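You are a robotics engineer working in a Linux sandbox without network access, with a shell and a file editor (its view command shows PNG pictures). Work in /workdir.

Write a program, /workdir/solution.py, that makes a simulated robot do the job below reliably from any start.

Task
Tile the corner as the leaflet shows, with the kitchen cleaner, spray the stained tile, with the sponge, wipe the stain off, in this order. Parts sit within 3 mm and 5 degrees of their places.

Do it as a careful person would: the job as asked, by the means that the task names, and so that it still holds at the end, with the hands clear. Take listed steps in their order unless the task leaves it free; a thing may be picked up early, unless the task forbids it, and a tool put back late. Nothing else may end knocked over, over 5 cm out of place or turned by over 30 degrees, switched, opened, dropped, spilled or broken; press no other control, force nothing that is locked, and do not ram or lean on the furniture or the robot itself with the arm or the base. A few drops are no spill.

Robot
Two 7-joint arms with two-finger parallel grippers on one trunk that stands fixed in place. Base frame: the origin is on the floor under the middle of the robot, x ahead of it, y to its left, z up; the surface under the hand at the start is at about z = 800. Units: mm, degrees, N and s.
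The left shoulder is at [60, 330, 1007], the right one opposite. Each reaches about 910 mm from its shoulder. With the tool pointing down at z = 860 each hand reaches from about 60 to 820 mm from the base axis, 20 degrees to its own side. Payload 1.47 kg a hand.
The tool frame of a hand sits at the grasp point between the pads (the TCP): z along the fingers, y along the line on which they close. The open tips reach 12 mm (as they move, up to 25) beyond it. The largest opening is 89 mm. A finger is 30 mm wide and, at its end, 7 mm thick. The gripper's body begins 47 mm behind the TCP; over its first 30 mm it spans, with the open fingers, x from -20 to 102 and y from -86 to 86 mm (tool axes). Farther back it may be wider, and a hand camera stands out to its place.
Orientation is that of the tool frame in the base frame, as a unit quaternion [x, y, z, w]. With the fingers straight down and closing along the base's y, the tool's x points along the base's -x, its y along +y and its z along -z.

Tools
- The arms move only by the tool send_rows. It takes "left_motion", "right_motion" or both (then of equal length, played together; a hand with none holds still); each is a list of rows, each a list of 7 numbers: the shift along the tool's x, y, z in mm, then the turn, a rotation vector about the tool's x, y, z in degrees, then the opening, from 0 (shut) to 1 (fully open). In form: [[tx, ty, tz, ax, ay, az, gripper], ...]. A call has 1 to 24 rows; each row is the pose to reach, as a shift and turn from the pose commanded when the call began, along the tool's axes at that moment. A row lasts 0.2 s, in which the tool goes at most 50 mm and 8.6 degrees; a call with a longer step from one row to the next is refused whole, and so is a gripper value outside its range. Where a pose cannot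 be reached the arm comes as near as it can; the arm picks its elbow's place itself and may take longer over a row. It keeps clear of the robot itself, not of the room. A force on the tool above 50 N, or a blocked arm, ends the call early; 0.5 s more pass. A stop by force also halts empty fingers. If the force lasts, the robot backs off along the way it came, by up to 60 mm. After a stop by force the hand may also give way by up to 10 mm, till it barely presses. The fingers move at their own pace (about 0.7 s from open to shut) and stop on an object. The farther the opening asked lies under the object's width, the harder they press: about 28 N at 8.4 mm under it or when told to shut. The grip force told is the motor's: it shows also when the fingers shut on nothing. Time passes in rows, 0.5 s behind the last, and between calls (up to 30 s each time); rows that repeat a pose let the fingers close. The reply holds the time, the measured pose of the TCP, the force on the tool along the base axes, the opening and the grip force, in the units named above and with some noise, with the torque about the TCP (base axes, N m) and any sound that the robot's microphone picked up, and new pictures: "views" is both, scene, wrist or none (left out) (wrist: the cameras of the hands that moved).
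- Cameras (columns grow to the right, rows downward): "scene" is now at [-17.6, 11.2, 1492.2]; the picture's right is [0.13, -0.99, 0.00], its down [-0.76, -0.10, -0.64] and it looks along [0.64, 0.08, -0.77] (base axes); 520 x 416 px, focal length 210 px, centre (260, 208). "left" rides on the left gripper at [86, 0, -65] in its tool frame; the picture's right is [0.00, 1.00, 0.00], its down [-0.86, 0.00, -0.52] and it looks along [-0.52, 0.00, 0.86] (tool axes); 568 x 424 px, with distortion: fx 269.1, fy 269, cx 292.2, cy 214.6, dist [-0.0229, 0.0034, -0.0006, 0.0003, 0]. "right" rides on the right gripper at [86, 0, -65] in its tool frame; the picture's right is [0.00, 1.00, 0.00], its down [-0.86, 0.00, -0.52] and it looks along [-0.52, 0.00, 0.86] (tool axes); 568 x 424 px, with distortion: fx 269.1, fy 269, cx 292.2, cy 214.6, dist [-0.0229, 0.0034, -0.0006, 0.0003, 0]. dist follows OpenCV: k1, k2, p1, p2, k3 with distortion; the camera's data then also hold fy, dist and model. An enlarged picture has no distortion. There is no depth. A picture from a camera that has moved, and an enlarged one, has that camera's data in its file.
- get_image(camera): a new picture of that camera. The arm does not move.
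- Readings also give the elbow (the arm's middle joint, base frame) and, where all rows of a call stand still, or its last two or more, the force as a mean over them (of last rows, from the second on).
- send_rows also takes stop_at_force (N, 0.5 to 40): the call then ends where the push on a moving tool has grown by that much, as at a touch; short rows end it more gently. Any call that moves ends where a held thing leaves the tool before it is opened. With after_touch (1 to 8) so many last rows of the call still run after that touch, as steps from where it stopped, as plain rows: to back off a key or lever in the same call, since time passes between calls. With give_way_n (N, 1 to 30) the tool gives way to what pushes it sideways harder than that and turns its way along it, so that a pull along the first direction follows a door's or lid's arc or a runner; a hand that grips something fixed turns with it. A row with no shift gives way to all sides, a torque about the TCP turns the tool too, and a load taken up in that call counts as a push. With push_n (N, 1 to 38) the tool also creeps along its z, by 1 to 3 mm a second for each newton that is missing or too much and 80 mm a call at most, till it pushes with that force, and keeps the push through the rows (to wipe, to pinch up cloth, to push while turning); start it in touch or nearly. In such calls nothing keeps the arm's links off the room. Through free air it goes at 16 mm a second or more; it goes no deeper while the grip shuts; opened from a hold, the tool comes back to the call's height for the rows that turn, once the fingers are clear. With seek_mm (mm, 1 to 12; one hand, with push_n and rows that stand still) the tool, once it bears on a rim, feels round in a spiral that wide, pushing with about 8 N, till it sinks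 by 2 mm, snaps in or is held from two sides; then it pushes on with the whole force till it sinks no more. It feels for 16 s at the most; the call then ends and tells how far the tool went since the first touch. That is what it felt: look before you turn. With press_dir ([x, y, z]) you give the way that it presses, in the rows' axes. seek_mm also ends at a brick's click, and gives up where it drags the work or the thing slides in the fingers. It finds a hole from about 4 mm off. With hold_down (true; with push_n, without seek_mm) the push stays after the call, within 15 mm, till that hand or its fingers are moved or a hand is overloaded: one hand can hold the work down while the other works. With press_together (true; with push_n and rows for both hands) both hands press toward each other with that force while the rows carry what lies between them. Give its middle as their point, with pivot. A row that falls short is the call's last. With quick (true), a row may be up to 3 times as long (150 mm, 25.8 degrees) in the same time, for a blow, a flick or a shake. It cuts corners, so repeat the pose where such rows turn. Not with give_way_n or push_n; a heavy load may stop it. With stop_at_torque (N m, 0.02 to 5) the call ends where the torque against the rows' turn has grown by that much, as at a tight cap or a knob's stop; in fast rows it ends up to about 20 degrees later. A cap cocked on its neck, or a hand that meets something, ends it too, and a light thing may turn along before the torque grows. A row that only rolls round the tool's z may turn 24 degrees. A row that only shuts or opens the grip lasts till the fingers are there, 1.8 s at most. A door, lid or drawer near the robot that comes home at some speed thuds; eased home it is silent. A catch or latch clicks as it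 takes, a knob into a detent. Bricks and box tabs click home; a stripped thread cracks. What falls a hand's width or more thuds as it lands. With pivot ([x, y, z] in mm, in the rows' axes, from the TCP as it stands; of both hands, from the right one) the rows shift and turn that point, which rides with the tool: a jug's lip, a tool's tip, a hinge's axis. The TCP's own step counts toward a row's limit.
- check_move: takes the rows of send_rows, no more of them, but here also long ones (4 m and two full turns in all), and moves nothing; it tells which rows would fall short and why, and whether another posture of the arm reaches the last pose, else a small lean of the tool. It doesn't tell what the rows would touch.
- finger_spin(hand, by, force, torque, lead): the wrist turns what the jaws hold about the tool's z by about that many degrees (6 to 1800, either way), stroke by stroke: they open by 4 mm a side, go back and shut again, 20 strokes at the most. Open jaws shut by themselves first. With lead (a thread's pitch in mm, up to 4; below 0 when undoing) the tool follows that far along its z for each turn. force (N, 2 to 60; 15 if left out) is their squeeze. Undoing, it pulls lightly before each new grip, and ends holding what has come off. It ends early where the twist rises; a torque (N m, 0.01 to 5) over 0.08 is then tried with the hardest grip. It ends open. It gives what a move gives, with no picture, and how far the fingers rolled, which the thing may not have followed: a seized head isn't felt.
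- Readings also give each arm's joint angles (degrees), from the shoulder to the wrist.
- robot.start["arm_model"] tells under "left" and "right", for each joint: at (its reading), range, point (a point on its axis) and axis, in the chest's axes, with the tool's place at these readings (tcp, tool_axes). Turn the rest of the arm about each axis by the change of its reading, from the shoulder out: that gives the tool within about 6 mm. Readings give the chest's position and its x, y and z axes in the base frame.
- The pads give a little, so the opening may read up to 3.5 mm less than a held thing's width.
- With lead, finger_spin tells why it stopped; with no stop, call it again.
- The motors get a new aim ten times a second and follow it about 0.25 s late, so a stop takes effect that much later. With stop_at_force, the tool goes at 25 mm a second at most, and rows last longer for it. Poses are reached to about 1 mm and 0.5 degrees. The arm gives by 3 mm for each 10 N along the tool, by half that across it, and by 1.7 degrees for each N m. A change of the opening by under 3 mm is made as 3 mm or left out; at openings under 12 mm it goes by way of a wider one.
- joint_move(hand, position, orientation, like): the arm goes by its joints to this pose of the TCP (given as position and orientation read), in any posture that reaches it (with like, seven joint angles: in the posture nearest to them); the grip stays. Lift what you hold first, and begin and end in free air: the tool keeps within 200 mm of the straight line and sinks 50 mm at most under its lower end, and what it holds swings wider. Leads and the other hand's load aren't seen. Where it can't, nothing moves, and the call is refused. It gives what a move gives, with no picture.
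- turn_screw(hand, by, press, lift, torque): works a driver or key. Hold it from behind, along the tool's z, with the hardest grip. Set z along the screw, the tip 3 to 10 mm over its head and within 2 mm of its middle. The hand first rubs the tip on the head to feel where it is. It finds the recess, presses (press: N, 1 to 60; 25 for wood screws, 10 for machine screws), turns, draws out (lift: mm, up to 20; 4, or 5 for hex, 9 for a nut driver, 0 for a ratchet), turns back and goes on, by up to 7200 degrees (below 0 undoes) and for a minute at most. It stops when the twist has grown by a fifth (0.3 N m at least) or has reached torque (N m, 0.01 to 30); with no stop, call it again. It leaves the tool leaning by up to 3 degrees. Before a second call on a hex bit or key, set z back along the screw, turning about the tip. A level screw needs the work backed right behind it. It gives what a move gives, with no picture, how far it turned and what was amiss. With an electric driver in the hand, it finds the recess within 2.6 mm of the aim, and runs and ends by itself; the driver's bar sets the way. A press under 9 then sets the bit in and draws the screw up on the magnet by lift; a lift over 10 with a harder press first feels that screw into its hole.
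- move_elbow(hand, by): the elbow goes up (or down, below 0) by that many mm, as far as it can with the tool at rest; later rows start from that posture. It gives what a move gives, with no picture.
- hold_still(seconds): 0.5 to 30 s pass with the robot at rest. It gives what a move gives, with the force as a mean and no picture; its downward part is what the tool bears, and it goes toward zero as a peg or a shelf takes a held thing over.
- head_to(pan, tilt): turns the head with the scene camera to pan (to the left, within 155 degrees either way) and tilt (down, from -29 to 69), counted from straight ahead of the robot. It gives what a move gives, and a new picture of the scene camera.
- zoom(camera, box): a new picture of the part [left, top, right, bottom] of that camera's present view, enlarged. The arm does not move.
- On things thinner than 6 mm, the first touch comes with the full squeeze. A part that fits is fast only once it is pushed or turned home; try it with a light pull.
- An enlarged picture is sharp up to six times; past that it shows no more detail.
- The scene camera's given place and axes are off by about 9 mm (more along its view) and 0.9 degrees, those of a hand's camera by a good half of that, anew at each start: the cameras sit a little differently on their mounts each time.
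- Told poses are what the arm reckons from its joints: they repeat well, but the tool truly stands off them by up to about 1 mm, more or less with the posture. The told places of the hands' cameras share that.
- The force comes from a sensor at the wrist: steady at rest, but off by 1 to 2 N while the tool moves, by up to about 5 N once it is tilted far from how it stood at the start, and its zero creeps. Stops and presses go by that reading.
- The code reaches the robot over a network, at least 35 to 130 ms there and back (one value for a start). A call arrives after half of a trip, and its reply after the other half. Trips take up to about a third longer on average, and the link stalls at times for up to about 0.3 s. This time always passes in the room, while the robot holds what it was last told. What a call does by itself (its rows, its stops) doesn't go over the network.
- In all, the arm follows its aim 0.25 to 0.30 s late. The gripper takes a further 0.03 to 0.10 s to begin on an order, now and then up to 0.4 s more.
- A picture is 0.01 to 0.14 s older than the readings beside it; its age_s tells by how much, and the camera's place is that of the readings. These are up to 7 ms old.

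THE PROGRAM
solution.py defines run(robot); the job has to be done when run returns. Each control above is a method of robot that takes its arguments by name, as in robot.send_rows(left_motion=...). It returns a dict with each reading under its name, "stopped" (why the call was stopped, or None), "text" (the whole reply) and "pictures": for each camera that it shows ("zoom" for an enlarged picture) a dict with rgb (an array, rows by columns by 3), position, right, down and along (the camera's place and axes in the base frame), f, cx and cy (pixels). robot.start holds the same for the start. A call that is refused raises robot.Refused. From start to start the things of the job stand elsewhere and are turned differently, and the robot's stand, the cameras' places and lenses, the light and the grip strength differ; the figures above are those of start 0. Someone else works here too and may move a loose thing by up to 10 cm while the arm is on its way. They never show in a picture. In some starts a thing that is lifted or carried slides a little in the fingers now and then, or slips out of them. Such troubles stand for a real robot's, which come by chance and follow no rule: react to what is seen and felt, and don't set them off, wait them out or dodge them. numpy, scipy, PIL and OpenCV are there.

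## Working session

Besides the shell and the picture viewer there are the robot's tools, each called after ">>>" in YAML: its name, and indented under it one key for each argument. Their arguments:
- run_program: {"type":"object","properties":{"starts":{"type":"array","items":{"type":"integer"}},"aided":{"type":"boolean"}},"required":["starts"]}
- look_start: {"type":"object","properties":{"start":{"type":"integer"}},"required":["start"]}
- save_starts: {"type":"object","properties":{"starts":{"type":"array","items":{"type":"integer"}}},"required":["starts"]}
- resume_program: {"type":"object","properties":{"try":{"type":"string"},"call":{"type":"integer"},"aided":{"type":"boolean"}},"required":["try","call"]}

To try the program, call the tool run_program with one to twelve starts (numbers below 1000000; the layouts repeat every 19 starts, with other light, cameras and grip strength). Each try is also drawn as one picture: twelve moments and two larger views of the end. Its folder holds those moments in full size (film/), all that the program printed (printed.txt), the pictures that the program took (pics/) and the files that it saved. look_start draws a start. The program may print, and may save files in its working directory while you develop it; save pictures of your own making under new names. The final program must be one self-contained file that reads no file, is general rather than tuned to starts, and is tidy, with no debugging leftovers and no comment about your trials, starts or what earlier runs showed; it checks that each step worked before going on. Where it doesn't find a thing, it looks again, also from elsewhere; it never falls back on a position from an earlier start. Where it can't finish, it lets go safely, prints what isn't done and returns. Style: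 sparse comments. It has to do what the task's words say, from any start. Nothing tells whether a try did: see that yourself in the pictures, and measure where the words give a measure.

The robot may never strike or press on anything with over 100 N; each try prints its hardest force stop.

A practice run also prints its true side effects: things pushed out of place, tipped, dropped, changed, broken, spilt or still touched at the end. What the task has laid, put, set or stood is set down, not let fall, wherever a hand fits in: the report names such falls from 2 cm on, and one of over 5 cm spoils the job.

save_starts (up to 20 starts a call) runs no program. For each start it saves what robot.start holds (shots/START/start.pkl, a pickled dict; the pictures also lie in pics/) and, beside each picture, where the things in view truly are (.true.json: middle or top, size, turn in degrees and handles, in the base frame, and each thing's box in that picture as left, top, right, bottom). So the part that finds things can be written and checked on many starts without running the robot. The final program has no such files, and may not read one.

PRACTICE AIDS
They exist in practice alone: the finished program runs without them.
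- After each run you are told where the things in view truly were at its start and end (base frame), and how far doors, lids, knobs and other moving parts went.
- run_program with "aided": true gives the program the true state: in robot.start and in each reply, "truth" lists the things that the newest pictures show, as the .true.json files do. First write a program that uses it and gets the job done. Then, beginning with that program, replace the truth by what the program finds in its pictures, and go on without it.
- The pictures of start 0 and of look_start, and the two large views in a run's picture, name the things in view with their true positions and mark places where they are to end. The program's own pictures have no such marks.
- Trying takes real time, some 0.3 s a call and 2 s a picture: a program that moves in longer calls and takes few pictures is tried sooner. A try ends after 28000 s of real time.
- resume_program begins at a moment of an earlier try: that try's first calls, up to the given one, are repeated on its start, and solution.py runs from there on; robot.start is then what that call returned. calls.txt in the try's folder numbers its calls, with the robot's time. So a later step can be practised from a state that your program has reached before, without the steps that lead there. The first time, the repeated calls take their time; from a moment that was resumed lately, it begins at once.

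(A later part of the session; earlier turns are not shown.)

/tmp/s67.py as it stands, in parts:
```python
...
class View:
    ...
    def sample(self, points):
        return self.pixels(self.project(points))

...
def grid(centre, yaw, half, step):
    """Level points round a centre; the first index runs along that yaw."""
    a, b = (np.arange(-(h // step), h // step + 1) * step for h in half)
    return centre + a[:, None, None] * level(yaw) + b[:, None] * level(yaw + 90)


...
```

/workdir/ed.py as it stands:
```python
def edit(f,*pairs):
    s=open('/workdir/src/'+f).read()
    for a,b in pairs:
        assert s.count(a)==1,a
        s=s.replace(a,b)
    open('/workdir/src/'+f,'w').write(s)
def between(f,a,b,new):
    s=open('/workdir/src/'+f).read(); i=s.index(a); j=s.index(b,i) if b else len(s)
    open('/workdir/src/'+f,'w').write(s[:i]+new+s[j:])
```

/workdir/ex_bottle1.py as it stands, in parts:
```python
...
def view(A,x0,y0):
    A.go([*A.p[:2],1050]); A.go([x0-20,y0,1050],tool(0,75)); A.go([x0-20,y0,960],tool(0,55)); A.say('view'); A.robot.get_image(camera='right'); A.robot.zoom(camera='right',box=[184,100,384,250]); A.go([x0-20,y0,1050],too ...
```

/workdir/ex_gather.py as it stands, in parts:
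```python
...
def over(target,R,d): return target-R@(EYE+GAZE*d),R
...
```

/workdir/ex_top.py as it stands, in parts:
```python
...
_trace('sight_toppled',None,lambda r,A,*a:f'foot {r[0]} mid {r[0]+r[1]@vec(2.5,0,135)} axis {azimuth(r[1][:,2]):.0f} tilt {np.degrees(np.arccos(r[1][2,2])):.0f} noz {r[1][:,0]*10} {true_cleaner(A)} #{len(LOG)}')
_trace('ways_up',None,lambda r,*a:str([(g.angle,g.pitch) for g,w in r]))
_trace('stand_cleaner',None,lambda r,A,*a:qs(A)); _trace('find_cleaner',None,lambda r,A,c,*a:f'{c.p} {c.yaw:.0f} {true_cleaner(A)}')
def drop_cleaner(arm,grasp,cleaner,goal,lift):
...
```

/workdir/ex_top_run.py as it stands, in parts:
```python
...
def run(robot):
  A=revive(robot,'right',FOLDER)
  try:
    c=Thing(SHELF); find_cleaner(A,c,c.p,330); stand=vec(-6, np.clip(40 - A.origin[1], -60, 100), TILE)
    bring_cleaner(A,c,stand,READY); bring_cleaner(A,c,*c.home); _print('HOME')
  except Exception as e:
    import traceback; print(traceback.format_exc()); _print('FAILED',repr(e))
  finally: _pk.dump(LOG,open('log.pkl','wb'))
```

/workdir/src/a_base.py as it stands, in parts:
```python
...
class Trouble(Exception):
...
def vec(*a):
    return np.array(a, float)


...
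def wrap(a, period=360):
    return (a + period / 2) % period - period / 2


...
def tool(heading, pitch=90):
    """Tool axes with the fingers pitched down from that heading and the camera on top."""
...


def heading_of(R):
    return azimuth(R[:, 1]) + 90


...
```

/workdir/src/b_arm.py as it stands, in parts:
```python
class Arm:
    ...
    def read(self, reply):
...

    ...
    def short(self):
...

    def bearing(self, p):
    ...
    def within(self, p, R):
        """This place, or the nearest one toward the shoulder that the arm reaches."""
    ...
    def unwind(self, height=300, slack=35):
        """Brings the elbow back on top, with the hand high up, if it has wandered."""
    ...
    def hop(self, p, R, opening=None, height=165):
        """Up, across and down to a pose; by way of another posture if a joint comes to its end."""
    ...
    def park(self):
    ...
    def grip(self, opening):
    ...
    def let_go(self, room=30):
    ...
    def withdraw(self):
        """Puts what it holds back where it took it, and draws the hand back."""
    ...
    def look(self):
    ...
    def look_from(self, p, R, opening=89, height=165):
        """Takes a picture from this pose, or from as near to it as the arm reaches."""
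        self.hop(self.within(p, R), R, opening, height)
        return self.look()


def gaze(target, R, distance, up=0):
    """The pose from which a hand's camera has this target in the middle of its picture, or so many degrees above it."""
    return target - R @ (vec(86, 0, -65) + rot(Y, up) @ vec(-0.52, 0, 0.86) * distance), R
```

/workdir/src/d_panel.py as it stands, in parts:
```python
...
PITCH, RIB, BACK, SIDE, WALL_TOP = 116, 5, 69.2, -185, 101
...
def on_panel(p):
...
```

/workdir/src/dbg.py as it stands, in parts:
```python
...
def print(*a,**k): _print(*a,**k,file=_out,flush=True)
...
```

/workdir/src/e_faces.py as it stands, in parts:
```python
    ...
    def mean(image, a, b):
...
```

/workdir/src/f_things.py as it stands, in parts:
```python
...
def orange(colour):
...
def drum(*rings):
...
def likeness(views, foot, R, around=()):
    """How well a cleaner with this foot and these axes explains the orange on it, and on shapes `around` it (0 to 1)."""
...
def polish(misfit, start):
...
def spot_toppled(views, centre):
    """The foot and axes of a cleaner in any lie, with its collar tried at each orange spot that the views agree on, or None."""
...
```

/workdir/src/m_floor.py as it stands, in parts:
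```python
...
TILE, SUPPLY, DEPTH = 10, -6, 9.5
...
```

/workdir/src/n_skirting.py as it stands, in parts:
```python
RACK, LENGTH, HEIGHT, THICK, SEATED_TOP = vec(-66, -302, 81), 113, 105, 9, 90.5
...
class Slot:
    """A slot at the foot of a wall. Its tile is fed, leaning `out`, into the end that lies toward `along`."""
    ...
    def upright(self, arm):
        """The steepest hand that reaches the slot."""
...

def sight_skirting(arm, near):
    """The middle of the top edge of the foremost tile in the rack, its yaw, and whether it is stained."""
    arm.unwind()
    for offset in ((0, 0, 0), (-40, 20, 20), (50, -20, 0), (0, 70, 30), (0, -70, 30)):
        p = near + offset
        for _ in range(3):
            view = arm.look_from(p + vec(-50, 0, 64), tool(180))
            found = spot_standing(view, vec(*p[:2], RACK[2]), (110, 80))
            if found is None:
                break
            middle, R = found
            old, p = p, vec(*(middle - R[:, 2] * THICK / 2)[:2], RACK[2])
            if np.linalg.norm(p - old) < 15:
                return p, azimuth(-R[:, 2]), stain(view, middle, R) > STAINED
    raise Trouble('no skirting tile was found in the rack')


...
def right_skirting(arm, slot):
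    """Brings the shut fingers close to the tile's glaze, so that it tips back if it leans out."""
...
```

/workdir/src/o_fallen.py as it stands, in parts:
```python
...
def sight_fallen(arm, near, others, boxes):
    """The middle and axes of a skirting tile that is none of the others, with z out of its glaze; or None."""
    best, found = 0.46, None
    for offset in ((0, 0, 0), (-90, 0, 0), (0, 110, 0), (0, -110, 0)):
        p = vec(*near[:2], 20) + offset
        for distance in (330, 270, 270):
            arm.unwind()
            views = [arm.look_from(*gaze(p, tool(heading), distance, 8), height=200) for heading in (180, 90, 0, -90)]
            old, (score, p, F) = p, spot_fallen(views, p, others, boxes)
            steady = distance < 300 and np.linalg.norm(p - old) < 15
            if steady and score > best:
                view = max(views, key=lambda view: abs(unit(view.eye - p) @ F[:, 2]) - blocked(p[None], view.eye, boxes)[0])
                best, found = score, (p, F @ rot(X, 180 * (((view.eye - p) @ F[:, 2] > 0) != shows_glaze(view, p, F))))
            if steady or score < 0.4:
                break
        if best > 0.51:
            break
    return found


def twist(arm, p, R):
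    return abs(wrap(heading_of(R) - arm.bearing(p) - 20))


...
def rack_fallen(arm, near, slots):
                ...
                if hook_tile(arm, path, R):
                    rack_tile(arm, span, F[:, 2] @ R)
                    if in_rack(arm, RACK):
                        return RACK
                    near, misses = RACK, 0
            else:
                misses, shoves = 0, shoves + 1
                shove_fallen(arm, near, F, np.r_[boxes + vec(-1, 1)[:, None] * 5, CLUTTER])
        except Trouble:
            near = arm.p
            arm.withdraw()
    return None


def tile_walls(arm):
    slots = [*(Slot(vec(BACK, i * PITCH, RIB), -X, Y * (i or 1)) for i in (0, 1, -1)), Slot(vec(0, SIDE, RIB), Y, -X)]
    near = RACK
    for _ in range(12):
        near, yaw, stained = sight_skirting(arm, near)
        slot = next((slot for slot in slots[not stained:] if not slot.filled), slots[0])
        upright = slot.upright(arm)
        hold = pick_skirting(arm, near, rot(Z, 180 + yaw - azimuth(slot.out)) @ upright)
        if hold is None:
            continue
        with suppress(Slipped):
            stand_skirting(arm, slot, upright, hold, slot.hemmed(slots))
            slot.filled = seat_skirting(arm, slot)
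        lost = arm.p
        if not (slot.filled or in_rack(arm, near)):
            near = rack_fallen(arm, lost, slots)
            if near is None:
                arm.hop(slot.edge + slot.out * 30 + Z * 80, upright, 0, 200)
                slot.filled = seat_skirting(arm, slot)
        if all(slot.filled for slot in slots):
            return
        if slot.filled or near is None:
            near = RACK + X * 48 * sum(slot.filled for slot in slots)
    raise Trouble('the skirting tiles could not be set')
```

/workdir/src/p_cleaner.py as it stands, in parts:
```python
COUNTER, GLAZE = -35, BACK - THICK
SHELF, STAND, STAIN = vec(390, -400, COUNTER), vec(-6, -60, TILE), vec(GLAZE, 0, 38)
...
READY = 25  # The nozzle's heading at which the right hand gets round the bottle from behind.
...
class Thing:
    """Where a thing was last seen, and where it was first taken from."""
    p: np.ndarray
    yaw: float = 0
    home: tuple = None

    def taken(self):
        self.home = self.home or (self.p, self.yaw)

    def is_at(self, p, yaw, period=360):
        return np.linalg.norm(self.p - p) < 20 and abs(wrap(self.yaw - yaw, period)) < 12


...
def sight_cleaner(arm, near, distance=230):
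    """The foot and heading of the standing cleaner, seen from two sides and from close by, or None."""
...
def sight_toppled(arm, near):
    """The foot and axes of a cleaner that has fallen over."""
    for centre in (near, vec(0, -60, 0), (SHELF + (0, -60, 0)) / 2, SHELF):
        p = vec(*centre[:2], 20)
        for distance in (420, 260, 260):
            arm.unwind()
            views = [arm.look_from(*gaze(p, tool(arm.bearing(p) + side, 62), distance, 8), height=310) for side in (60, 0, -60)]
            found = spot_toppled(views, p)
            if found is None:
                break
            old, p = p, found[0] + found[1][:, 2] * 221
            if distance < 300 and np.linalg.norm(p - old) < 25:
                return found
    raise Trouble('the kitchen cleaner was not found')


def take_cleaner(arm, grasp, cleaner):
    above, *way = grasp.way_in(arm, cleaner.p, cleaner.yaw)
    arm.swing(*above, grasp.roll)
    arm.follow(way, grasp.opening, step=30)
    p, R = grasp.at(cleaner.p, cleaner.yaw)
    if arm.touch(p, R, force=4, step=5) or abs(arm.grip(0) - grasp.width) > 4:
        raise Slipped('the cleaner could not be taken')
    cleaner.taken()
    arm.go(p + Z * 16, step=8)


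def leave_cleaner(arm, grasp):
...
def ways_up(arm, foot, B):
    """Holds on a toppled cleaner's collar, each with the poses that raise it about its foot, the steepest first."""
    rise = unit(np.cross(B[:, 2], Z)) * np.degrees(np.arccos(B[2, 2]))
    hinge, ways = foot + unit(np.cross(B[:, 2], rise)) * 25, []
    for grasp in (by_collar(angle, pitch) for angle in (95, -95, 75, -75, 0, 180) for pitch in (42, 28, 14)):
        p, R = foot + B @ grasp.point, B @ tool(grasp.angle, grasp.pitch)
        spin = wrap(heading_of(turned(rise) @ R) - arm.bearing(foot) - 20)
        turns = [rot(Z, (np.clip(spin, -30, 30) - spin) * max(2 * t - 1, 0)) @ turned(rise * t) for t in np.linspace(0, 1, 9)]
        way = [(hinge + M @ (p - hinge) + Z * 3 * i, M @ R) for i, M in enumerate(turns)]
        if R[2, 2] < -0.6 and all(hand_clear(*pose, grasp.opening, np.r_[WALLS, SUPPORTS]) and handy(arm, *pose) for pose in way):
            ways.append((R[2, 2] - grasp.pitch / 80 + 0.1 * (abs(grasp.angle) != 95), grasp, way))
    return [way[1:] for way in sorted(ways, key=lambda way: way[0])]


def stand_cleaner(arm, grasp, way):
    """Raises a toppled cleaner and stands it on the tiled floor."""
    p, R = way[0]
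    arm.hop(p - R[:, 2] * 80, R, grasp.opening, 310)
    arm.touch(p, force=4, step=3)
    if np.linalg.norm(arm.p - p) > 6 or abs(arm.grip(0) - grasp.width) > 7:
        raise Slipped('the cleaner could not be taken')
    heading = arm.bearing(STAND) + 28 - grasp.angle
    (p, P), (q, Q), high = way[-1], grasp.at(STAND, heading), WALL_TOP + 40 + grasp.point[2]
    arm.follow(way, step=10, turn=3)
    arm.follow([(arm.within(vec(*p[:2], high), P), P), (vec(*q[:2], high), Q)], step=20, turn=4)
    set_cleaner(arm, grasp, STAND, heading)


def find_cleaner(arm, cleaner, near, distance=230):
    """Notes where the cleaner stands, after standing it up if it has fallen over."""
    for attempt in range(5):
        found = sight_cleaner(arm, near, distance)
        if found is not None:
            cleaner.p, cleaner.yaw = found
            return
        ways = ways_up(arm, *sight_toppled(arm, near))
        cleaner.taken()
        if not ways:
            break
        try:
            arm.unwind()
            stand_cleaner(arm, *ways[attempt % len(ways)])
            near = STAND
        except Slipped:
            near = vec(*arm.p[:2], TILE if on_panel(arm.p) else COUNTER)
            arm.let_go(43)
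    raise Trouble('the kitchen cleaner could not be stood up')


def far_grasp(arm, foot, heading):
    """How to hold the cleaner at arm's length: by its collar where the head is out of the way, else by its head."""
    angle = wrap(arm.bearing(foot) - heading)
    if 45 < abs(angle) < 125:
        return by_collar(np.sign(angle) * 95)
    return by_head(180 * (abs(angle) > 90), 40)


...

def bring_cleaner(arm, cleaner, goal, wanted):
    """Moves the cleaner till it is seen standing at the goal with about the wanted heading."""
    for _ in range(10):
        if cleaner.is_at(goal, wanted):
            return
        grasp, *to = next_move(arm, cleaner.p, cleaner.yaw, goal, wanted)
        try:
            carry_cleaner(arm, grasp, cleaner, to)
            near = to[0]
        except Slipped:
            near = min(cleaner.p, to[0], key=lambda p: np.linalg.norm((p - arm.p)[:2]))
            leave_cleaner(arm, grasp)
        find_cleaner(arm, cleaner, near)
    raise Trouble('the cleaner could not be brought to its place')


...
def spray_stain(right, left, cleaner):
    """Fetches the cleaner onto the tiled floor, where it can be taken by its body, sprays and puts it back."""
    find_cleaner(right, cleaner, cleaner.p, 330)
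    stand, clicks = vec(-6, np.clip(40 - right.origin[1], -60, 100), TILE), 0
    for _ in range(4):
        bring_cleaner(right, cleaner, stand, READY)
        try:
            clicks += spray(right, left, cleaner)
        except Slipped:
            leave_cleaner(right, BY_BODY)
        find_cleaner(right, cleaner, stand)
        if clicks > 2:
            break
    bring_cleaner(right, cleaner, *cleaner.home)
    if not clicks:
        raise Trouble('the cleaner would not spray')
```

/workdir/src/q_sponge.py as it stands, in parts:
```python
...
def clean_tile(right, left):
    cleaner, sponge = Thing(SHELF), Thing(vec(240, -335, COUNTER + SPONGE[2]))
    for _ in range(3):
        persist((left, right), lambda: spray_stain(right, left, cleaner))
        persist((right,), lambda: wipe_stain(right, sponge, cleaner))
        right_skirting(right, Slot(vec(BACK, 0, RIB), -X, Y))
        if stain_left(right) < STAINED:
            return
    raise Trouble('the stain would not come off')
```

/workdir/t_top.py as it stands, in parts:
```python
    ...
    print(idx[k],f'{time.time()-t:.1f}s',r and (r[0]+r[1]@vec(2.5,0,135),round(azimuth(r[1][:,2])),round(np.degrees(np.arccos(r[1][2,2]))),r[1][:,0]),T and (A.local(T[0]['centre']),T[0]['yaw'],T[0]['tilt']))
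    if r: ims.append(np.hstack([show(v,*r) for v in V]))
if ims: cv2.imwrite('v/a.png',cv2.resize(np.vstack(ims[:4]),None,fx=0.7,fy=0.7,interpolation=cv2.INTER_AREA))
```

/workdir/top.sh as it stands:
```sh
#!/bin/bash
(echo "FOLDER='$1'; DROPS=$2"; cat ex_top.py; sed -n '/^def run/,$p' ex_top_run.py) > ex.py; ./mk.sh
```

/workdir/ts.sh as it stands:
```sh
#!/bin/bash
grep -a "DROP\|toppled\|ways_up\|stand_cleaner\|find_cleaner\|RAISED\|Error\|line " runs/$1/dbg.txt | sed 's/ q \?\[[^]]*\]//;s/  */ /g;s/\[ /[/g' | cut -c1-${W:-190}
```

View /workdir/v/a.png

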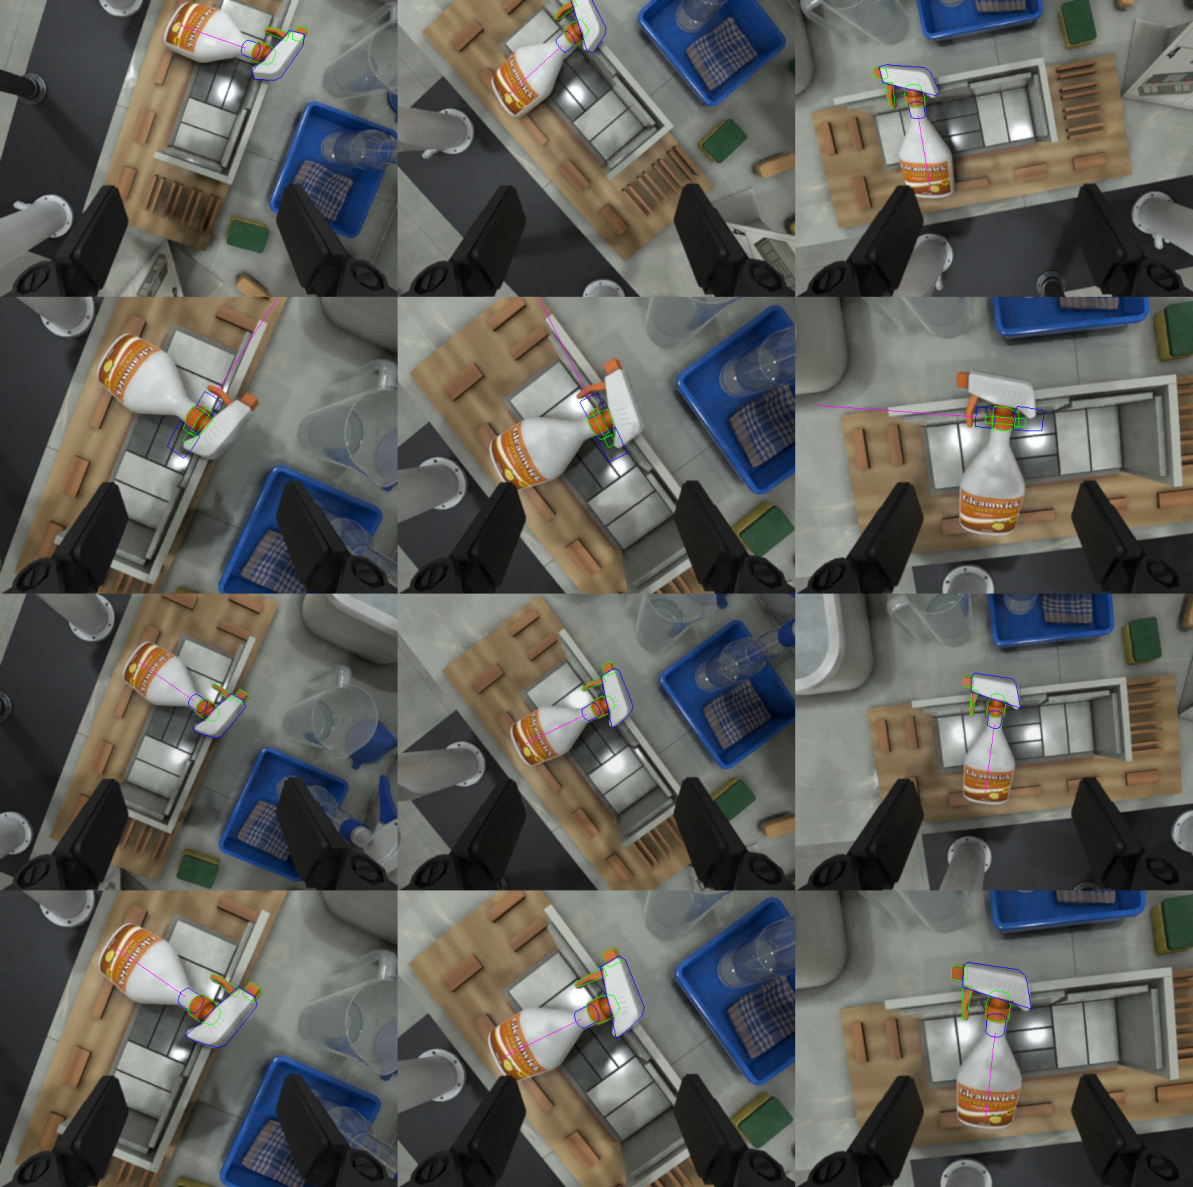

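```bash
cd /workdir; python3 - <<'E'
from ed import *
between('f_things.py','def spot_toppled',None,'''def spot_toppled(views, centre):
    """The foot and axes of a cleaner in any lie, or None. Its collar is tried at each orange spot, with its label in line."""
    def pose(s):
        B = Rotation.from_euler('ZYZ', s[3:], degrees=True).as_matrix()
        return s[:3] - B[:, 2] * 221, B

    def misfit(s):
        return -likeness(views, *pose(s), [drum((30, 160), (65, 195), (65, 250), (30, 285))])

    def paint(points):
        return [np.nan_to_num(orange(view.sample(points) - view.arm.neutral)) for view in views]

    table = grid(centre * (1, 1, 0), 0, (260, 260), 4)[:, :, None] + Z * np.arange(-32, 150, 4)[:, None]
    agreed = np.min(paint(table.reshape(-1, table.shape[2], 3)), 0).reshape(table.shape[:3])
    ball = ndimage.gaussian_filter(agreed, 2.5) - ndimage.gaussian_filter(agreed, 5)
    tops = (ball > 0.1) & (ball == ndimage.maximum_filter(ball, 7))
    lies = vec(*product(range(0, 360, 12), range(40, 125, 12)))
    label = np.stack([drum((25, -190), (25, -160), (25, -130)) @ pose(np.r_[0, 0, 0, lie, 0])[1].T for lie in lies])
    guesses = []
    for collar in table[tops][np.argsort(-ball[tops])[:6]]:
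        likely = lies[np.argsort(-np.mean(paint(collar + label), (0, 2)))[:25]]
        guesses += sorted((np.r_[collar, lie, roll] for lie in likely for roll in range(0, 360, 30)), key=misfit)[:4]
    best = min((polish(misfit, guess) for guess in sorted(guesses, key=misfit)[:6]), key=lambda fit: fit.fun, default=None)
    print(best and best.fun, len(guesses))
    return pose(polish(misfit, best.x).x) if best is not None and best.fun < -0.7 else None


''')
E
python3 t_top.py 117_start304
```

```text
-0.9458925882759065 24
20 12.3s (array([-19.89,  61.41,  61.34]), -15, 62, array([0.24, 0.97, 0.04])) (array([-19.93,  58.16,  63.65]), -104.0, 61)
-0.9422798193145985 24
23 15.6s (array([-22.13,  58.23,  67.08]), -14, 64, array([ 0.25,  0.97, -0.02])) (array([-19.93,  58.16,  63.65]), -104.0, 61)
-0.9215234322757035 24
34 11.7s (array([-19.76,  58.62,  61.15]), -15, 62, array([0.24, 0.97, 0.02])) (array([-19.93,  58.16,  63.65]), -104.0, 61)
-0.9436656286671296 24
37 14.8s (array([-22.14,  58.35,  66.83]), -14, 64, array([0.24, 0.97, 0.  ])) (array([-19.93,  58.16,  63.65]), -104.0, 61)
```

```bash
cd /workdir; python3 - <<'E'
from ed import *
edit('f_things.py',("    print(best and best.fun, len(guesses))\n",""))
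edit('n_skirting.py',('''def sight_skirting(arm, near):
''','''def wall_slots():
    return [*(Slot(vec(BACK, i * PITCH, RIB), -X, Y * (i or 1)) for i in (0, 1, -1)), Slot(vec(0, SIDE, RIB), Y, -X)]


def sight_skirting(arm, near):
'''))
edit('o_fallen.py',("""    slots = [*(Slot(vec(BACK, i * PITCH, RIB), -X, Y * (i or 1)) for i in (0, 1, -1)), Slot(vec(0, SIDE, RIB), Y, -X)]
    near = RACK
""","""    slots, near = wall_slots(), RACK
"""))
edit('p_cleaner.py',("""    home: tuple = None
""","""    home: tuple = None
    fell: bool = False
"""),("""        cleaner.taken()
        if not ways:
""","""        cleaner.taken()
        cleaner.fell = True
        if not ways:
"""))
edit('q_sponge.py',("""        right_skirting(right, Slot(vec(BACK, 0, RIB), -X, Y))
""","""        middle, *others = wall_slots()
        for slot in others * cleaner.fell:
            right.hop(slot.edge + slot.out * 30 + Z * 80, slot.upright(right), 0, 200)
            right_skirting(right, slot)
        right_skirting(right, middle)
"""))
E
./top.sh 114_start304 "[('home',2,4),('home',3,6),('home',3,6),('home',6,12)]"
```

```text
2037 solution.py
```

>>> resume_program:
  try: "114_start304"
  call: 413
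  aided: true

```text
start 304: the program ran to its end; ended at 1042 s after 116 calls; force stops 0; side effects: none; picture: runs/118_start304/film.png
truly, at the start (base frame, mm): white floor tile middle [285.0, 435.0, 824.0], turned 0.0 degrees; white floor tile middle [258.0, 305.0, 824.0], turned -90.0 degrees; white floor tile middle [258.0, 11.0, 824.0], turned -90.0 degrees; white floor tile middle [258.0, -136.0, 824.0], turned -90.0 degrees; grey floor tile middle [432.0, 415.0, 824.0], turned 0.0 degrees; grey floor tile middle [432.0, 485.0, 824.0], turned 0.0 degrees; grey floor tile middle [258.0, 158.0, 824.0], turned -90.0 degrees; skirting tile middle [479.0, -136.0, 863.0], turned -90.0 degrees; stained tile middle [335.0, -136.0, 863.0], turned -90.0 degrees; skirting tile middle [383.0, -136.0, 863.0], turned -90.0 degrees; skirting tile middle [431.0, -136.0, 863.0], turned -90.0 degrees; kitchen cleaner middle [779.0, -246.0, 935.0], turned -78.0 degrees; sponge middle [586.0, -158.0, 816.0]; corner panel middle [406.0, 160.0, 873.0], turned -90.0 degrees; blue nozzle middle [728.0, 173.0, 1068.0], turned to 0.0 degrees (shut 0.0, open 90.0); spray head middle [721.0, 122.0, 945.0], turned -97.0 degrees
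truly, at the end (base frame, mm): white floor tile middle [400.0, 311.0, 840.0], turned -180.0 degrees; white floor tile middle [400.0, 21.0, 840.0], turned 0.0 degrees; white floor tile middle [400.0, 79.0, 840.0], turned 0.0 degrees; grey floor tile middle [439.0, 166.0, 840.0], turned -90.0 degrees; grey floor tile middle [401.0, 166.0, 840.0], turned -90.0 degrees; grey floor tile middle [362.0, 166.0, 840.0], turned -90.0 degrees; skirting tile middle [400.0, -15.0, 873.0], turned 180.0 degrees; stained tile middle [465.0, 166.0, 873.0], turned -90.0 degrees; skirting tile middle [465.0, 282.0, 873.0], turned -90.0 degrees; skirting tile middle [465.0, 50.0, 873.0], turned -90.0 degrees; kitchen cleaner middle [382.0, 281.0, 872.0], turned 2.0 degrees; sponge middle [586.0, -158.0, 816.0]; soap dispenser pump middle [860.0, -150.0, 958.0], slid to -0.0 (shut 0.0, open 13.0); kitchen cleaner trigger middle [343.0, 370.0, 870.0], turned to -0.0 degrees (shut 0.0, open 20.0); spray head middle [721.0, 122.0, 945.0], turned -97.0 degrees; nail brush middle [650.0, -290.0, 817.0], turned -20.0 degrees
truly, parts that move: blue nozzle turns from 0 (shut) to 90 (open) degrees: 0 at the start, 0 to 0 on the way, 0 at the end; kitchen cleaner trigger turns from 0 (shut) to 20 (open) degrees: -0 at the start, -0 to -0 on the way, -0 at the end; soap dispenser pump slides from 0 (shut) to 13 (open) mm: -0 at the start, -0 to -0 on the way, -0 at the end; blue trigger turns from 0 (shut) to 30 (open) degrees: -0 at the start, -0 to -0 on the way, -0 at the end
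FAILED Trouble('the kitchen cleaner was not found')
```

```bash
cd /workdir; ./ts.sh 118_start304 | sed -n 5,12p; sed -i "s/^    if r: ims.append(np.hstack(\[show(v,\*r) for v in V\]))/    ims.append(np.hstack([show(v,*r) if r else v.picture['rgb'][...,::-1] for v in V]))/; s/ims\[:4\]/ims[:3]/; s/fx=0.7,fy=0.7/fx=0.6,fy=0.6/" t_top.py; python3 t_top.py 118_start304
```

```text
 DROP 4 [-21.4 -101.9 348.8] 23 -95.0 42
 sight_toppled RAISED Trouble('the kitchen cleaner was not found') [262.9 -353.9 343.2] 1042.3
 find_cleaner RAISED Trouble('the kitchen cleaner was not found') [262.9 -353.9 343.2] 1042.3
 File "solution.py", line 2034, in run
 File "solution.py", line 1695, in bring_cleaner
 find_cleaner(arm, cleaner, near)
 File "solution.py", line 1916, in g
 File "solution.py", line 1637, in find_cleaner
22 9.7s None (array([-17.79, 115.15,  36.65]), 2.0, 91)
25 7.4s None (array([-17.79, 115.15,  36.65]), 2.0, 91)
28 7.0s None (array([-17.79, 115.15,  36.65]), 2.0, 91)
31 10.7s None (array([-17.79, 115.15,  36.65]), 2.0, 91)
```

View /workdir/v/a.png

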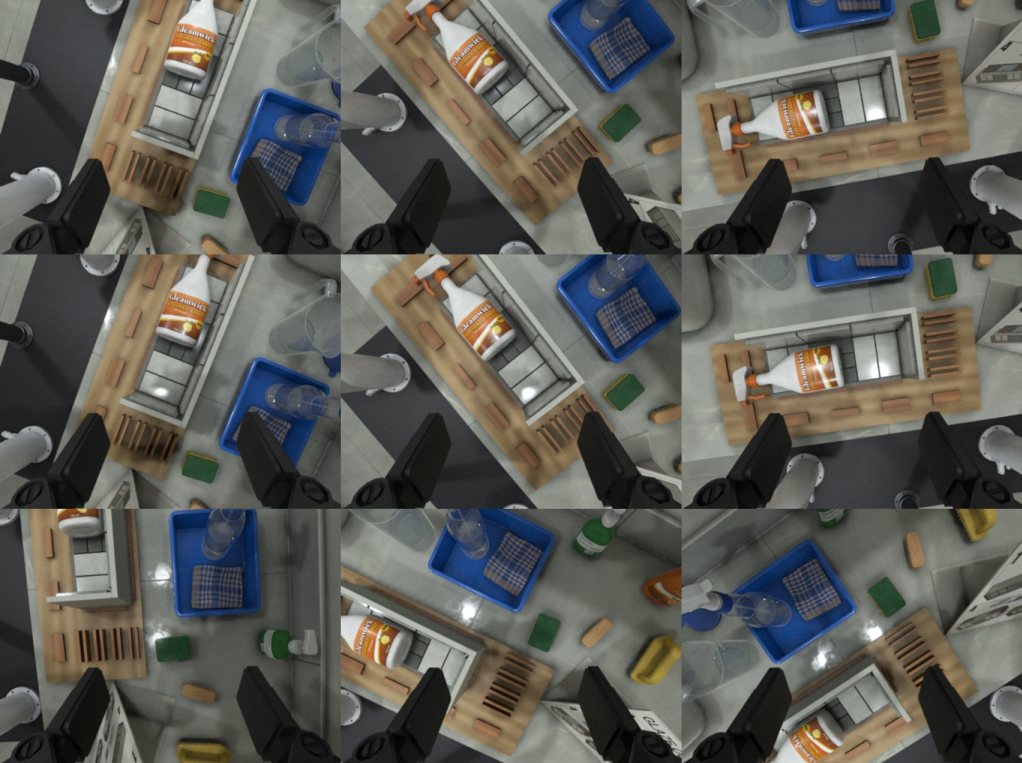

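```bash
cd /workdir; python3 - <<'E'
from ed import *
edit('o_fallen.py',("    return abs(wrap(heading_of(R) - arm.bearing(p) - 20))\n","    return abs(wrap(heading_of(R) - arm.bearing(p) + 20 * arm.sign))\n"))
edit('p_cleaner.py',
("    for centre in (near, vec(0, -60, 0), (SHELF + (0, -60, 0)) / 2, SHELF):\n","    for centre in (near, (-30, 170), (-30, -80), (-30, -300), (200, -100), (200, -330), SHELF):\n"),
("arm.bearing(foot) - 20)\n","arm.bearing(foot) + 20 * arm.sign)\n"),
("heading = arm.bearing(STAND) + 28 - grasp.angle","heading = arm.bearing(STAND) - 28 * arm.sign - grasp.angle"),
('''"""Holds on a toppled cleaner's collar, each with the poses that raise it about its foot, the steepest first."""''','''"""Holds on a toppled cleaner's collar with the poses that raise it about its foot, as (cost, arm, grasp, poses)."""'''),
("""(abs(grasp.angle) != 95), grasp, way))
    return [way[1:] for way in sorted(ways, key=lambda way: way[0])]
""","""(abs(grasp.angle) != 95), arm, grasp, way))
    return ways
"""),
("def bring_cleaner(arm, cleaner, goal, wanted):","def bring_cleaner(arm, left, cleaner, goal, wanted):"),
("find_cleaner(arm, cleaner, near)\n    raise Trouble('the cleaner could not be brought","find_cleaner(arm, left, cleaner, near)\n    raise Trouble('the cleaner could not be brought"),
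("find_cleaner(right, cleaner, cleaner.p, 330)","find_cleaner(right, left, cleaner, cleaner.p, 330)"),
("find_cleaner(right, cleaner, stand)","find_cleaner(right, left, cleaner, stand)"),
("bring_cleaner(right, cleaner, stand, READY)","bring_cleaner(right, left, cleaner, stand, READY)"),
("bring_cleaner(right, cleaner, *cleaner.home)","bring_cleaner(right, left, cleaner, *cleaner.home)"))
between('p_cleaner.py','def find_cleaner','def far_grasp','''def find_cleaner(right, left, cleaner, near, distance=230):
    """Notes where the cleaner stands, after standing it up if it has fallen over."""
    for attempt in range(5):
        found = sight_cleaner(right, near, distance)
        if found is not None:
            cleaner.p, cleaner.yaw = found
            return
        lie = sight_toppled(right, near)
        ways = sorted(ways_up(right, *lie) + ways_up(left, *lie), key=lambda way: way[0])
        cleaner.taken()
        cleaner.fell = True
        if not ways:
            break
        _, arm, grasp, way = ways[attempt % len(ways)]
        if arm is left:
            right.park()
        try:
            arm.unwind()
            stand_cleaner(arm, grasp, way)
            near = STAND
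        except Slipped:
            near = vec(*arm.p[:2], TILE if on_panel(arm.p) else COUNTER)
            arm.let_go(43)
        left.park()
    raise Trouble('the kitchen cleaner could not be stood up')


''')
E
sed -i "s/A=revive(robot,'right',FOLDER)/A=revive(robot,'right',FOLDER); Lf=revive(robot,'left',FOLDER)/; s/find_cleaner(A,c,/find_cleaner(A,Lf,c,/; s/bring_cleaner(A,c,/bring_cleaner(A,Lf,c,/g" ex_top_run.py; sed -i "s/lambda r,A,c,\*a/lambda r,A,l,c,*a/; s/\[(g.angle,g.pitch) for g,w in r\]/[(round(float(c),2),a.side[0],g.angle,g.pitch) for c,a,g,w in sorted(r,key=lambda x:x[0])[:4]]/" ex_top.py
python3 - <<'E'
s=open('/workdir/ex_top_run.py').read()
s=s.replace("c=Thing(SHELF); c.p","c=Thing(SHELF); c.p") 
s=s.replace("c=Thing(SHELF); find_cleaner(A,Lf,c,c.p,330)","c=Thing(SHELF) if HOME is None else Thing(vec(-6,-100,TILE),0,(vec(*HOME[:2],COUNTER),HOME[2])); find_cleaner(A,Lf,c,c.p,330)")
open('/workdir/ex_top_run.py','w').write(s)
E
sed -i 's/DROPS=\$2"/DROPS=$2; HOME=${3:-None}"/' top.sh; ./top.sh 114_start304 "[('home',2,3),('home',2,3),('home',2,4)]" "(380,-414,102)"; grep -n "joint_move" runs/118_start304/calls.txt | tail -1; grep -c . runs/118_start304/calls.txt; awk '$1>=462 && $1<=480{printf "%s %s %s; ", $1,$2,substr($4,1,5)}' runs/118_start304/calls.txt
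```

```text
2042 solution.py
473:473 923.5 s joint_move
529
462 902.8 send_; 463 907.5 send_; 464 908.7 send_; 465 909.5 send_; 466 910.3 send_; 467 912.3 send_; 468 913.4 send_; 469 916.3 send_; 470 916.3 get_i; 471 918.1 send_; 472 918.2 get_i; 473 923.5 joint; 474 925.0 send_; 475 928.6 send_; 476 929.6 send_; 477 931.4 send_; 478 934.2 send_; 479 935.0 send_; 480 937.0 send_; 
```

>>> resume_program:
  try: "118_start304"
  call: 484
  aided: true

```text
start 304: the program ran to its end; ended at 1293 s after 160 calls; force stops 0; side effects: none; picture: runs/119_start304/film.png
truly, at the start (base frame, mm): white floor tile middle [285.0, 435.0, 824.0], turned 0.0 degrees; white floor tile middle [258.0, 305.0, 824.0], turned -90.0 degrees; white floor tile middle [258.0, 11.0, 824.0], turned -90.0 degrees; white floor tile middle [258.0, -136.0, 824.0], turned -90.0 degrees; grey floor tile middle [432.0, 415.0, 824.0], turned 0.0 degrees; grey floor tile middle [432.0, 485.0, 824.0], turned 0.0 degrees; grey floor tile middle [258.0, 158.0, 824.0], turned -90.0 degrees; skirting tile middle [479.0, -136.0, 863.0], turned -90.0 degrees; stained tile middle [335.0, -136.0, 863.0], turned -90.0 degrees; skirting tile middle [383.0, -136.0, 863.0], turned -90.0 degrees; skirting tile middle [431.0, -136.0, 863.0], turned -90.0 degrees; kitchen cleaner middle [779.0, -246.0, 935.0], turned -78.0 degrees; sponge middle [586.0, -158.0, 816.0]; corner panel middle [406.0, 160.0, 873.0], turned -90.0 degrees; blue nozzle middle [728.0, 173.0, 1068.0], turned to 0.0 degrees (shut 0.0, open 90.0); spray head middle [721.0, 122.0, 945.0], turned -97.0 degrees
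truly, at the end (base frame, mm): white floor tile middle [401.0, 311.0, 840.0], turned -180.0 degrees; white floor tile middle [401.0, 253.0, 840.0], turned 180.0 degrees; white floor tile middle [401.0, 21.0, 840.0], turned 0.0 degrees; white floor tile middle [400.0, 79.0, 840.0], turned 0.0 degrees; grey floor tile middle [439.0, 166.0, 840.0], turned -90.0 degrees; grey floor tile middle [401.0, 166.0, 840.0], turned -90.0 degrees; grey floor tile middle [362.0, 166.0, 840.0], turned -90.0 degrees; skirting tile middle [400.0, -15.0, 873.0], turned 180.0 degrees; stained tile middle [465.0, 166.0, 873.0], turned -90.0 degrees; skirting tile middle [465.0, 282.0, 873.0], turned -90.0 degrees; skirting tile middle [465.0, 50.0, 873.0], turned -90.0 degrees; kitchen cleaner middle [218.0, 208.0, 839.0], turned 13.0 degrees; sponge middle [586.0, -158.0, 816.0]; kitchen cleaner trigger middle [165.0, 288.0, 824.0], turned to -0.0 degrees (shut 0.0, open 20.0); tiling board middle [355.0, 140.0, 816.0], turned -90.0 degrees; corner panel middle [406.0, 160.0, 873.0], turned -90.0 degrees
truly, parts that move: blue nozzle turns from 0 (shut) to 90 (open) degrees: 0 at the start, 0 to 0 on the way, 0 at the end; blue trigger turns from 0 (shut) to 30 (open) degrees: -0 at the start, -0 to -0 on the way, -0 at the end; kitchen cleaner trigger turns from 0 (shut) to 20 (open) degrees: -0 at the start, -0 to -0 on the way, -0 at the end; soap dispenser pump slides from 0 (shut) to 13 (open) mm: -0 at the start, -0 to -0 on the way, -0 at the end
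FAILED FellShort('the right arm could not reach its goal')
```

```bash
cd /workdir; ./ts.sh 119_start304
```

```text
 sight_toppled foot [-9.3 -17.1 20.7] mid [-17.3 117.2 31.5] axis 92 tilt 85 noz [-9.9 -0.3 -1.6] TRUE [-17.8 115.2 36.7] y2.0 t91 #19
 ways_up []
 ways_up [(-1.3, 'l', -95, 42), (-1.24, 'l', -95, 28), (-1.22, 'l', -75, 42), (-1.16, 'l', -75, 28)]
 stand_cleaner t1104.9
 find_cleaner [-5.1 -74.7 10. ] 38 TRUE [-3.3 -73.9 144.7] y-142.0 t0
 find_cleaner [-5.4 -58.6 10. ] 26 TRUE [-2.2 -57.9 144.7] y-155.0 t0
 find_cleaner [-4.8 -99.8 10. ] 119 TRUE [-6.3 -98.9 144.7] y-61.0 t0
 DROP 3 [-17.6 -106.4 330.1] 24 -95.0 42
 sight_toppled RAISED FellShort('the right arm could not reach its goal') [-260.9 111. 234.1] 1293.2
 find_cleaner RAISED FellShort('the right arm could not reach its goal') [-260.9 111. 234.1] 1293.2
 File "solution.py", line 2039, in run
 File "solution.py", line 1700, in bring_cleaner
 find_cleaner(arm, left, cleaner, near)
 File "solution.py", line 1921, in g
 File "solution.py", line 1637, in find_cleaner
 lie = sight_toppled(right, near)
 File "solution.py", line 1921, in g
 File "solution.py", line 1551, in sight_toppled
 File "solution.py", line 305, in look_from
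 File "solution.py", line 208, in hop
 File "solution.py", line 175, in go
 File "solution.py", line 1959, in _fo
 File "solution.py", line 171, in follow
 File "solution.py", line 1959, in _fo
 File "solution.py", line 170, in follow
```

```bash
cd /workdir; f=$(ls runs/119_start304/film/* | tail -3); python3 - <<'E'
import cv2
im=cv2.imread('/workdir/runs/119_start304/film.png'); cv2.imwrite('/workdir/v/b.png',im[400:])
E
```

```text
(no output)
```

View /workdir/v/b.png

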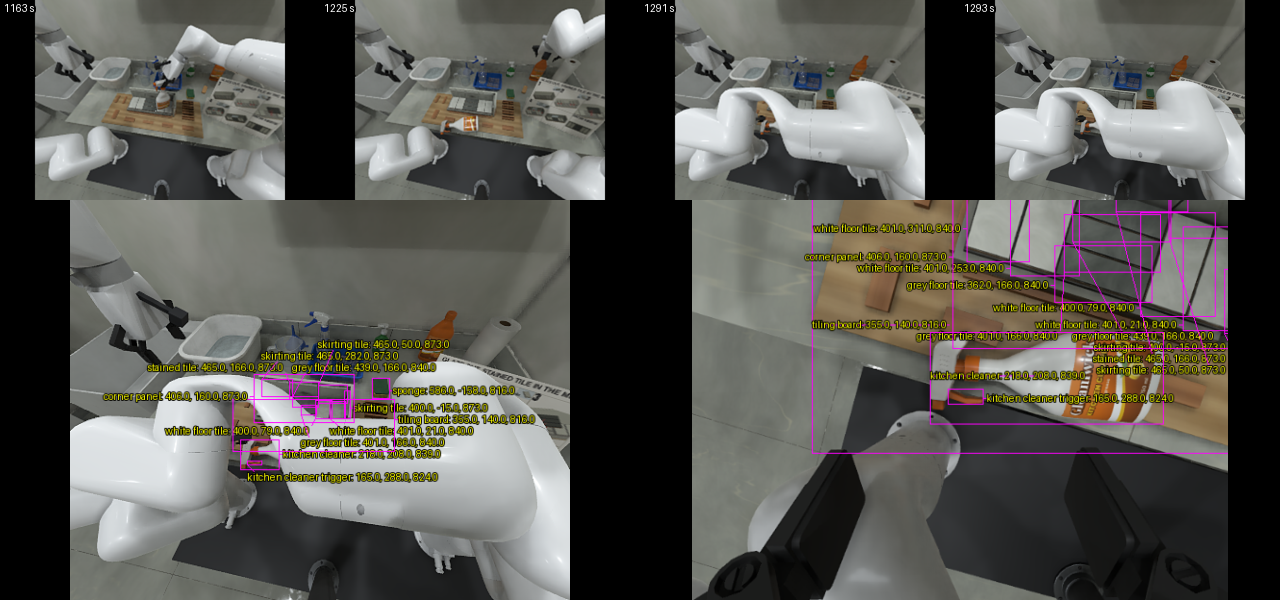

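```bash
cd /workdir; python3 - <<'E'
from ed import *
edit('b_arm.py',("""        self.hop(self.within(p, R), R, opening, height)
        return self.look()
""",'''        self.hop(self.within(p, R), R, opening, height)
        return self.look()

    def glimpse(self, p, R, height):
        """Like look_from, but content with wherever the arm falls short."""
        with suppress(FellShort):
            return self.look_from(p, R, height=height)
        return self.look()
'''))
edit('o_fallen.py',("arm.look_from(*gaze(p, tool(heading), distance, 8), height=200)","arm.glimpse(*gaze(p, tool(heading), distance, 8), 200)"))
edit('p_cleaner.py',
("""            views = [arm.look_from(*gaze(p, tool(arm.bearing(p) + side, 62), distance, 8), height=310) for side in (60, 0, -60)]
""","""            target = vec(max(p[0], -100), *p[1:])
            views = [arm.glimpse(*gaze(target, tool(arm.bearing(p) + side, 62), distance, 8), 310) for side in (60, 0, -60)]
"""),
("""abs(arm.grip(0) - grasp.width) > 7:
        raise""","""abs(arm.grip(0) - grasp.width) > 7:
        arm.grip(grasp.opening)
        raise"""),
("""        except Slipped:
            near = vec(*arm.p[:2], TILE if on_panel(arm.p) else COUNTER)
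            arm.let_go(43)
""","""        except Trouble:
            near = vec(*arm.p[:2], TILE if on_panel(arm.p) else COUNTER)
            arm.withdraw()
"""))
E
./top.sh 114_start304 "[('home',2,3),('home',2,3),('home',2,4)]" "(380,-414,102)"; awk '$2>=1212 && $2<=1240{printf "%s %s %s; ", $1,$2,substr($4,1,5)}' runs/119_start304/calls.txt
```

```text
2050 solution.py
608 1217.7 send_; 609 1217.8 get_i; 610 1219.8 send_; 611 1219.8 get_i; 612 1223.4 send_; 613 1223.5 get_i; 614 1225.3 send_; 615 1225.3 get_i; 616 1231.0 send_; 617 1231.1 get_i; 618 1232.9 send_; 619 1232.9 get_i; 620 1240.0 send_; 
```

>>> resume_program:
  try: "119_start304"
  call: 611
  aided: true

```text
start 304: the program ran to its end; ended at 1391 s after 83 calls; force stops 0; side effects: none; picture: runs/120_start304/film.png
truly, at the start (base frame, mm): white floor tile middle [285.0, 435.0, 824.0], turned 0.0 degrees; white floor tile middle [258.0, 305.0, 824.0], turned -90.0 degrees; white floor tile middle [258.0, 11.0, 824.0], turned -90.0 degrees; white floor tile middle [258.0, -136.0, 824.0], turned -90.0 degrees; grey floor tile middle [432.0, 415.0, 824.0], turned 0.0 degrees; grey floor tile middle [432.0, 485.0, 824.0], turned 0.0 degrees; grey floor tile middle [258.0, 158.0, 824.0], turned -90.0 degrees; skirting tile middle [479.0, -136.0, 863.0], turned -90.0 degrees; stained tile middle [335.0, -136.0, 863.0], turned -90.0 degrees; skirting tile middle [383.0, -136.0, 863.0], turned -90.0 degrees; skirting tile middle [431.0, -136.0, 863.0], turned -90.0 degrees; kitchen cleaner middle [779.0, -246.0, 935.0], turned -78.0 degrees; sponge middle [586.0, -158.0, 816.0]; corner panel middle [406.0, 160.0, 873.0], turned -90.0 degrees; blue nozzle middle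 [728.0, 173.0, 1068.0], turned to 0.0 degrees (shut 0.0, open 90.0); spray head middle [721.0, 122.0, 945.0], turned -97.0 degrees
truly, at the end (base frame, mm): white floor tile middle [401.0, 311.0, 840.0], turned -180.0 degrees; white floor tile middle [401.0, 253.0, 840.0], turned 180.0 degrees; white floor tile middle [401.0, 21.0, 840.0], turned 0.0 degrees; white floor tile middle [400.0, 79.0, 840.0], turned 0.0 degrees; grey floor tile middle [439.0, 166.0, 840.0], turned -90.0 degrees; grey floor tile middle [401.0, 166.0, 840.0], turned -90.0 degrees; grey floor tile middle [362.0, 166.0, 840.0], turned -90.0 degrees; skirting tile middle [400.0, -15.0, 873.0], turned 180.0 degrees; stained tile middle [465.0, 166.0, 873.0], turned -90.0 degrees; skirting tile middle [465.0, 282.0, 873.0], turned -90.0 degrees; skirting tile middle [465.0, 50.0, 873.0], turned -90.0 degrees; kitchen cleaner middle [218.0, 208.0, 839.0], turned 13.0 degrees; kitchen cleaner trigger middle [165.0, 288.0, 824.0], turned to -0.0 degrees (shut 0.0, open 20.0)
truly, parts that move: blue nozzle turns from 0 (shut) to 90 (open) degrees: 0 at the start, 0 to 0 on the way, 0 at the end; kitchen cleaner trigger turns from 0 (shut) to 20 (open) degrees: -0 at the start, -0 to -0 on the way, -0 at the end; blue trigger turns from 0 (shut) to 30 (open) degrees: -0 at the start, -0 to -0 on the way, -0 at the end
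FAILED FellShort('the right arm could not reach its goal')
```

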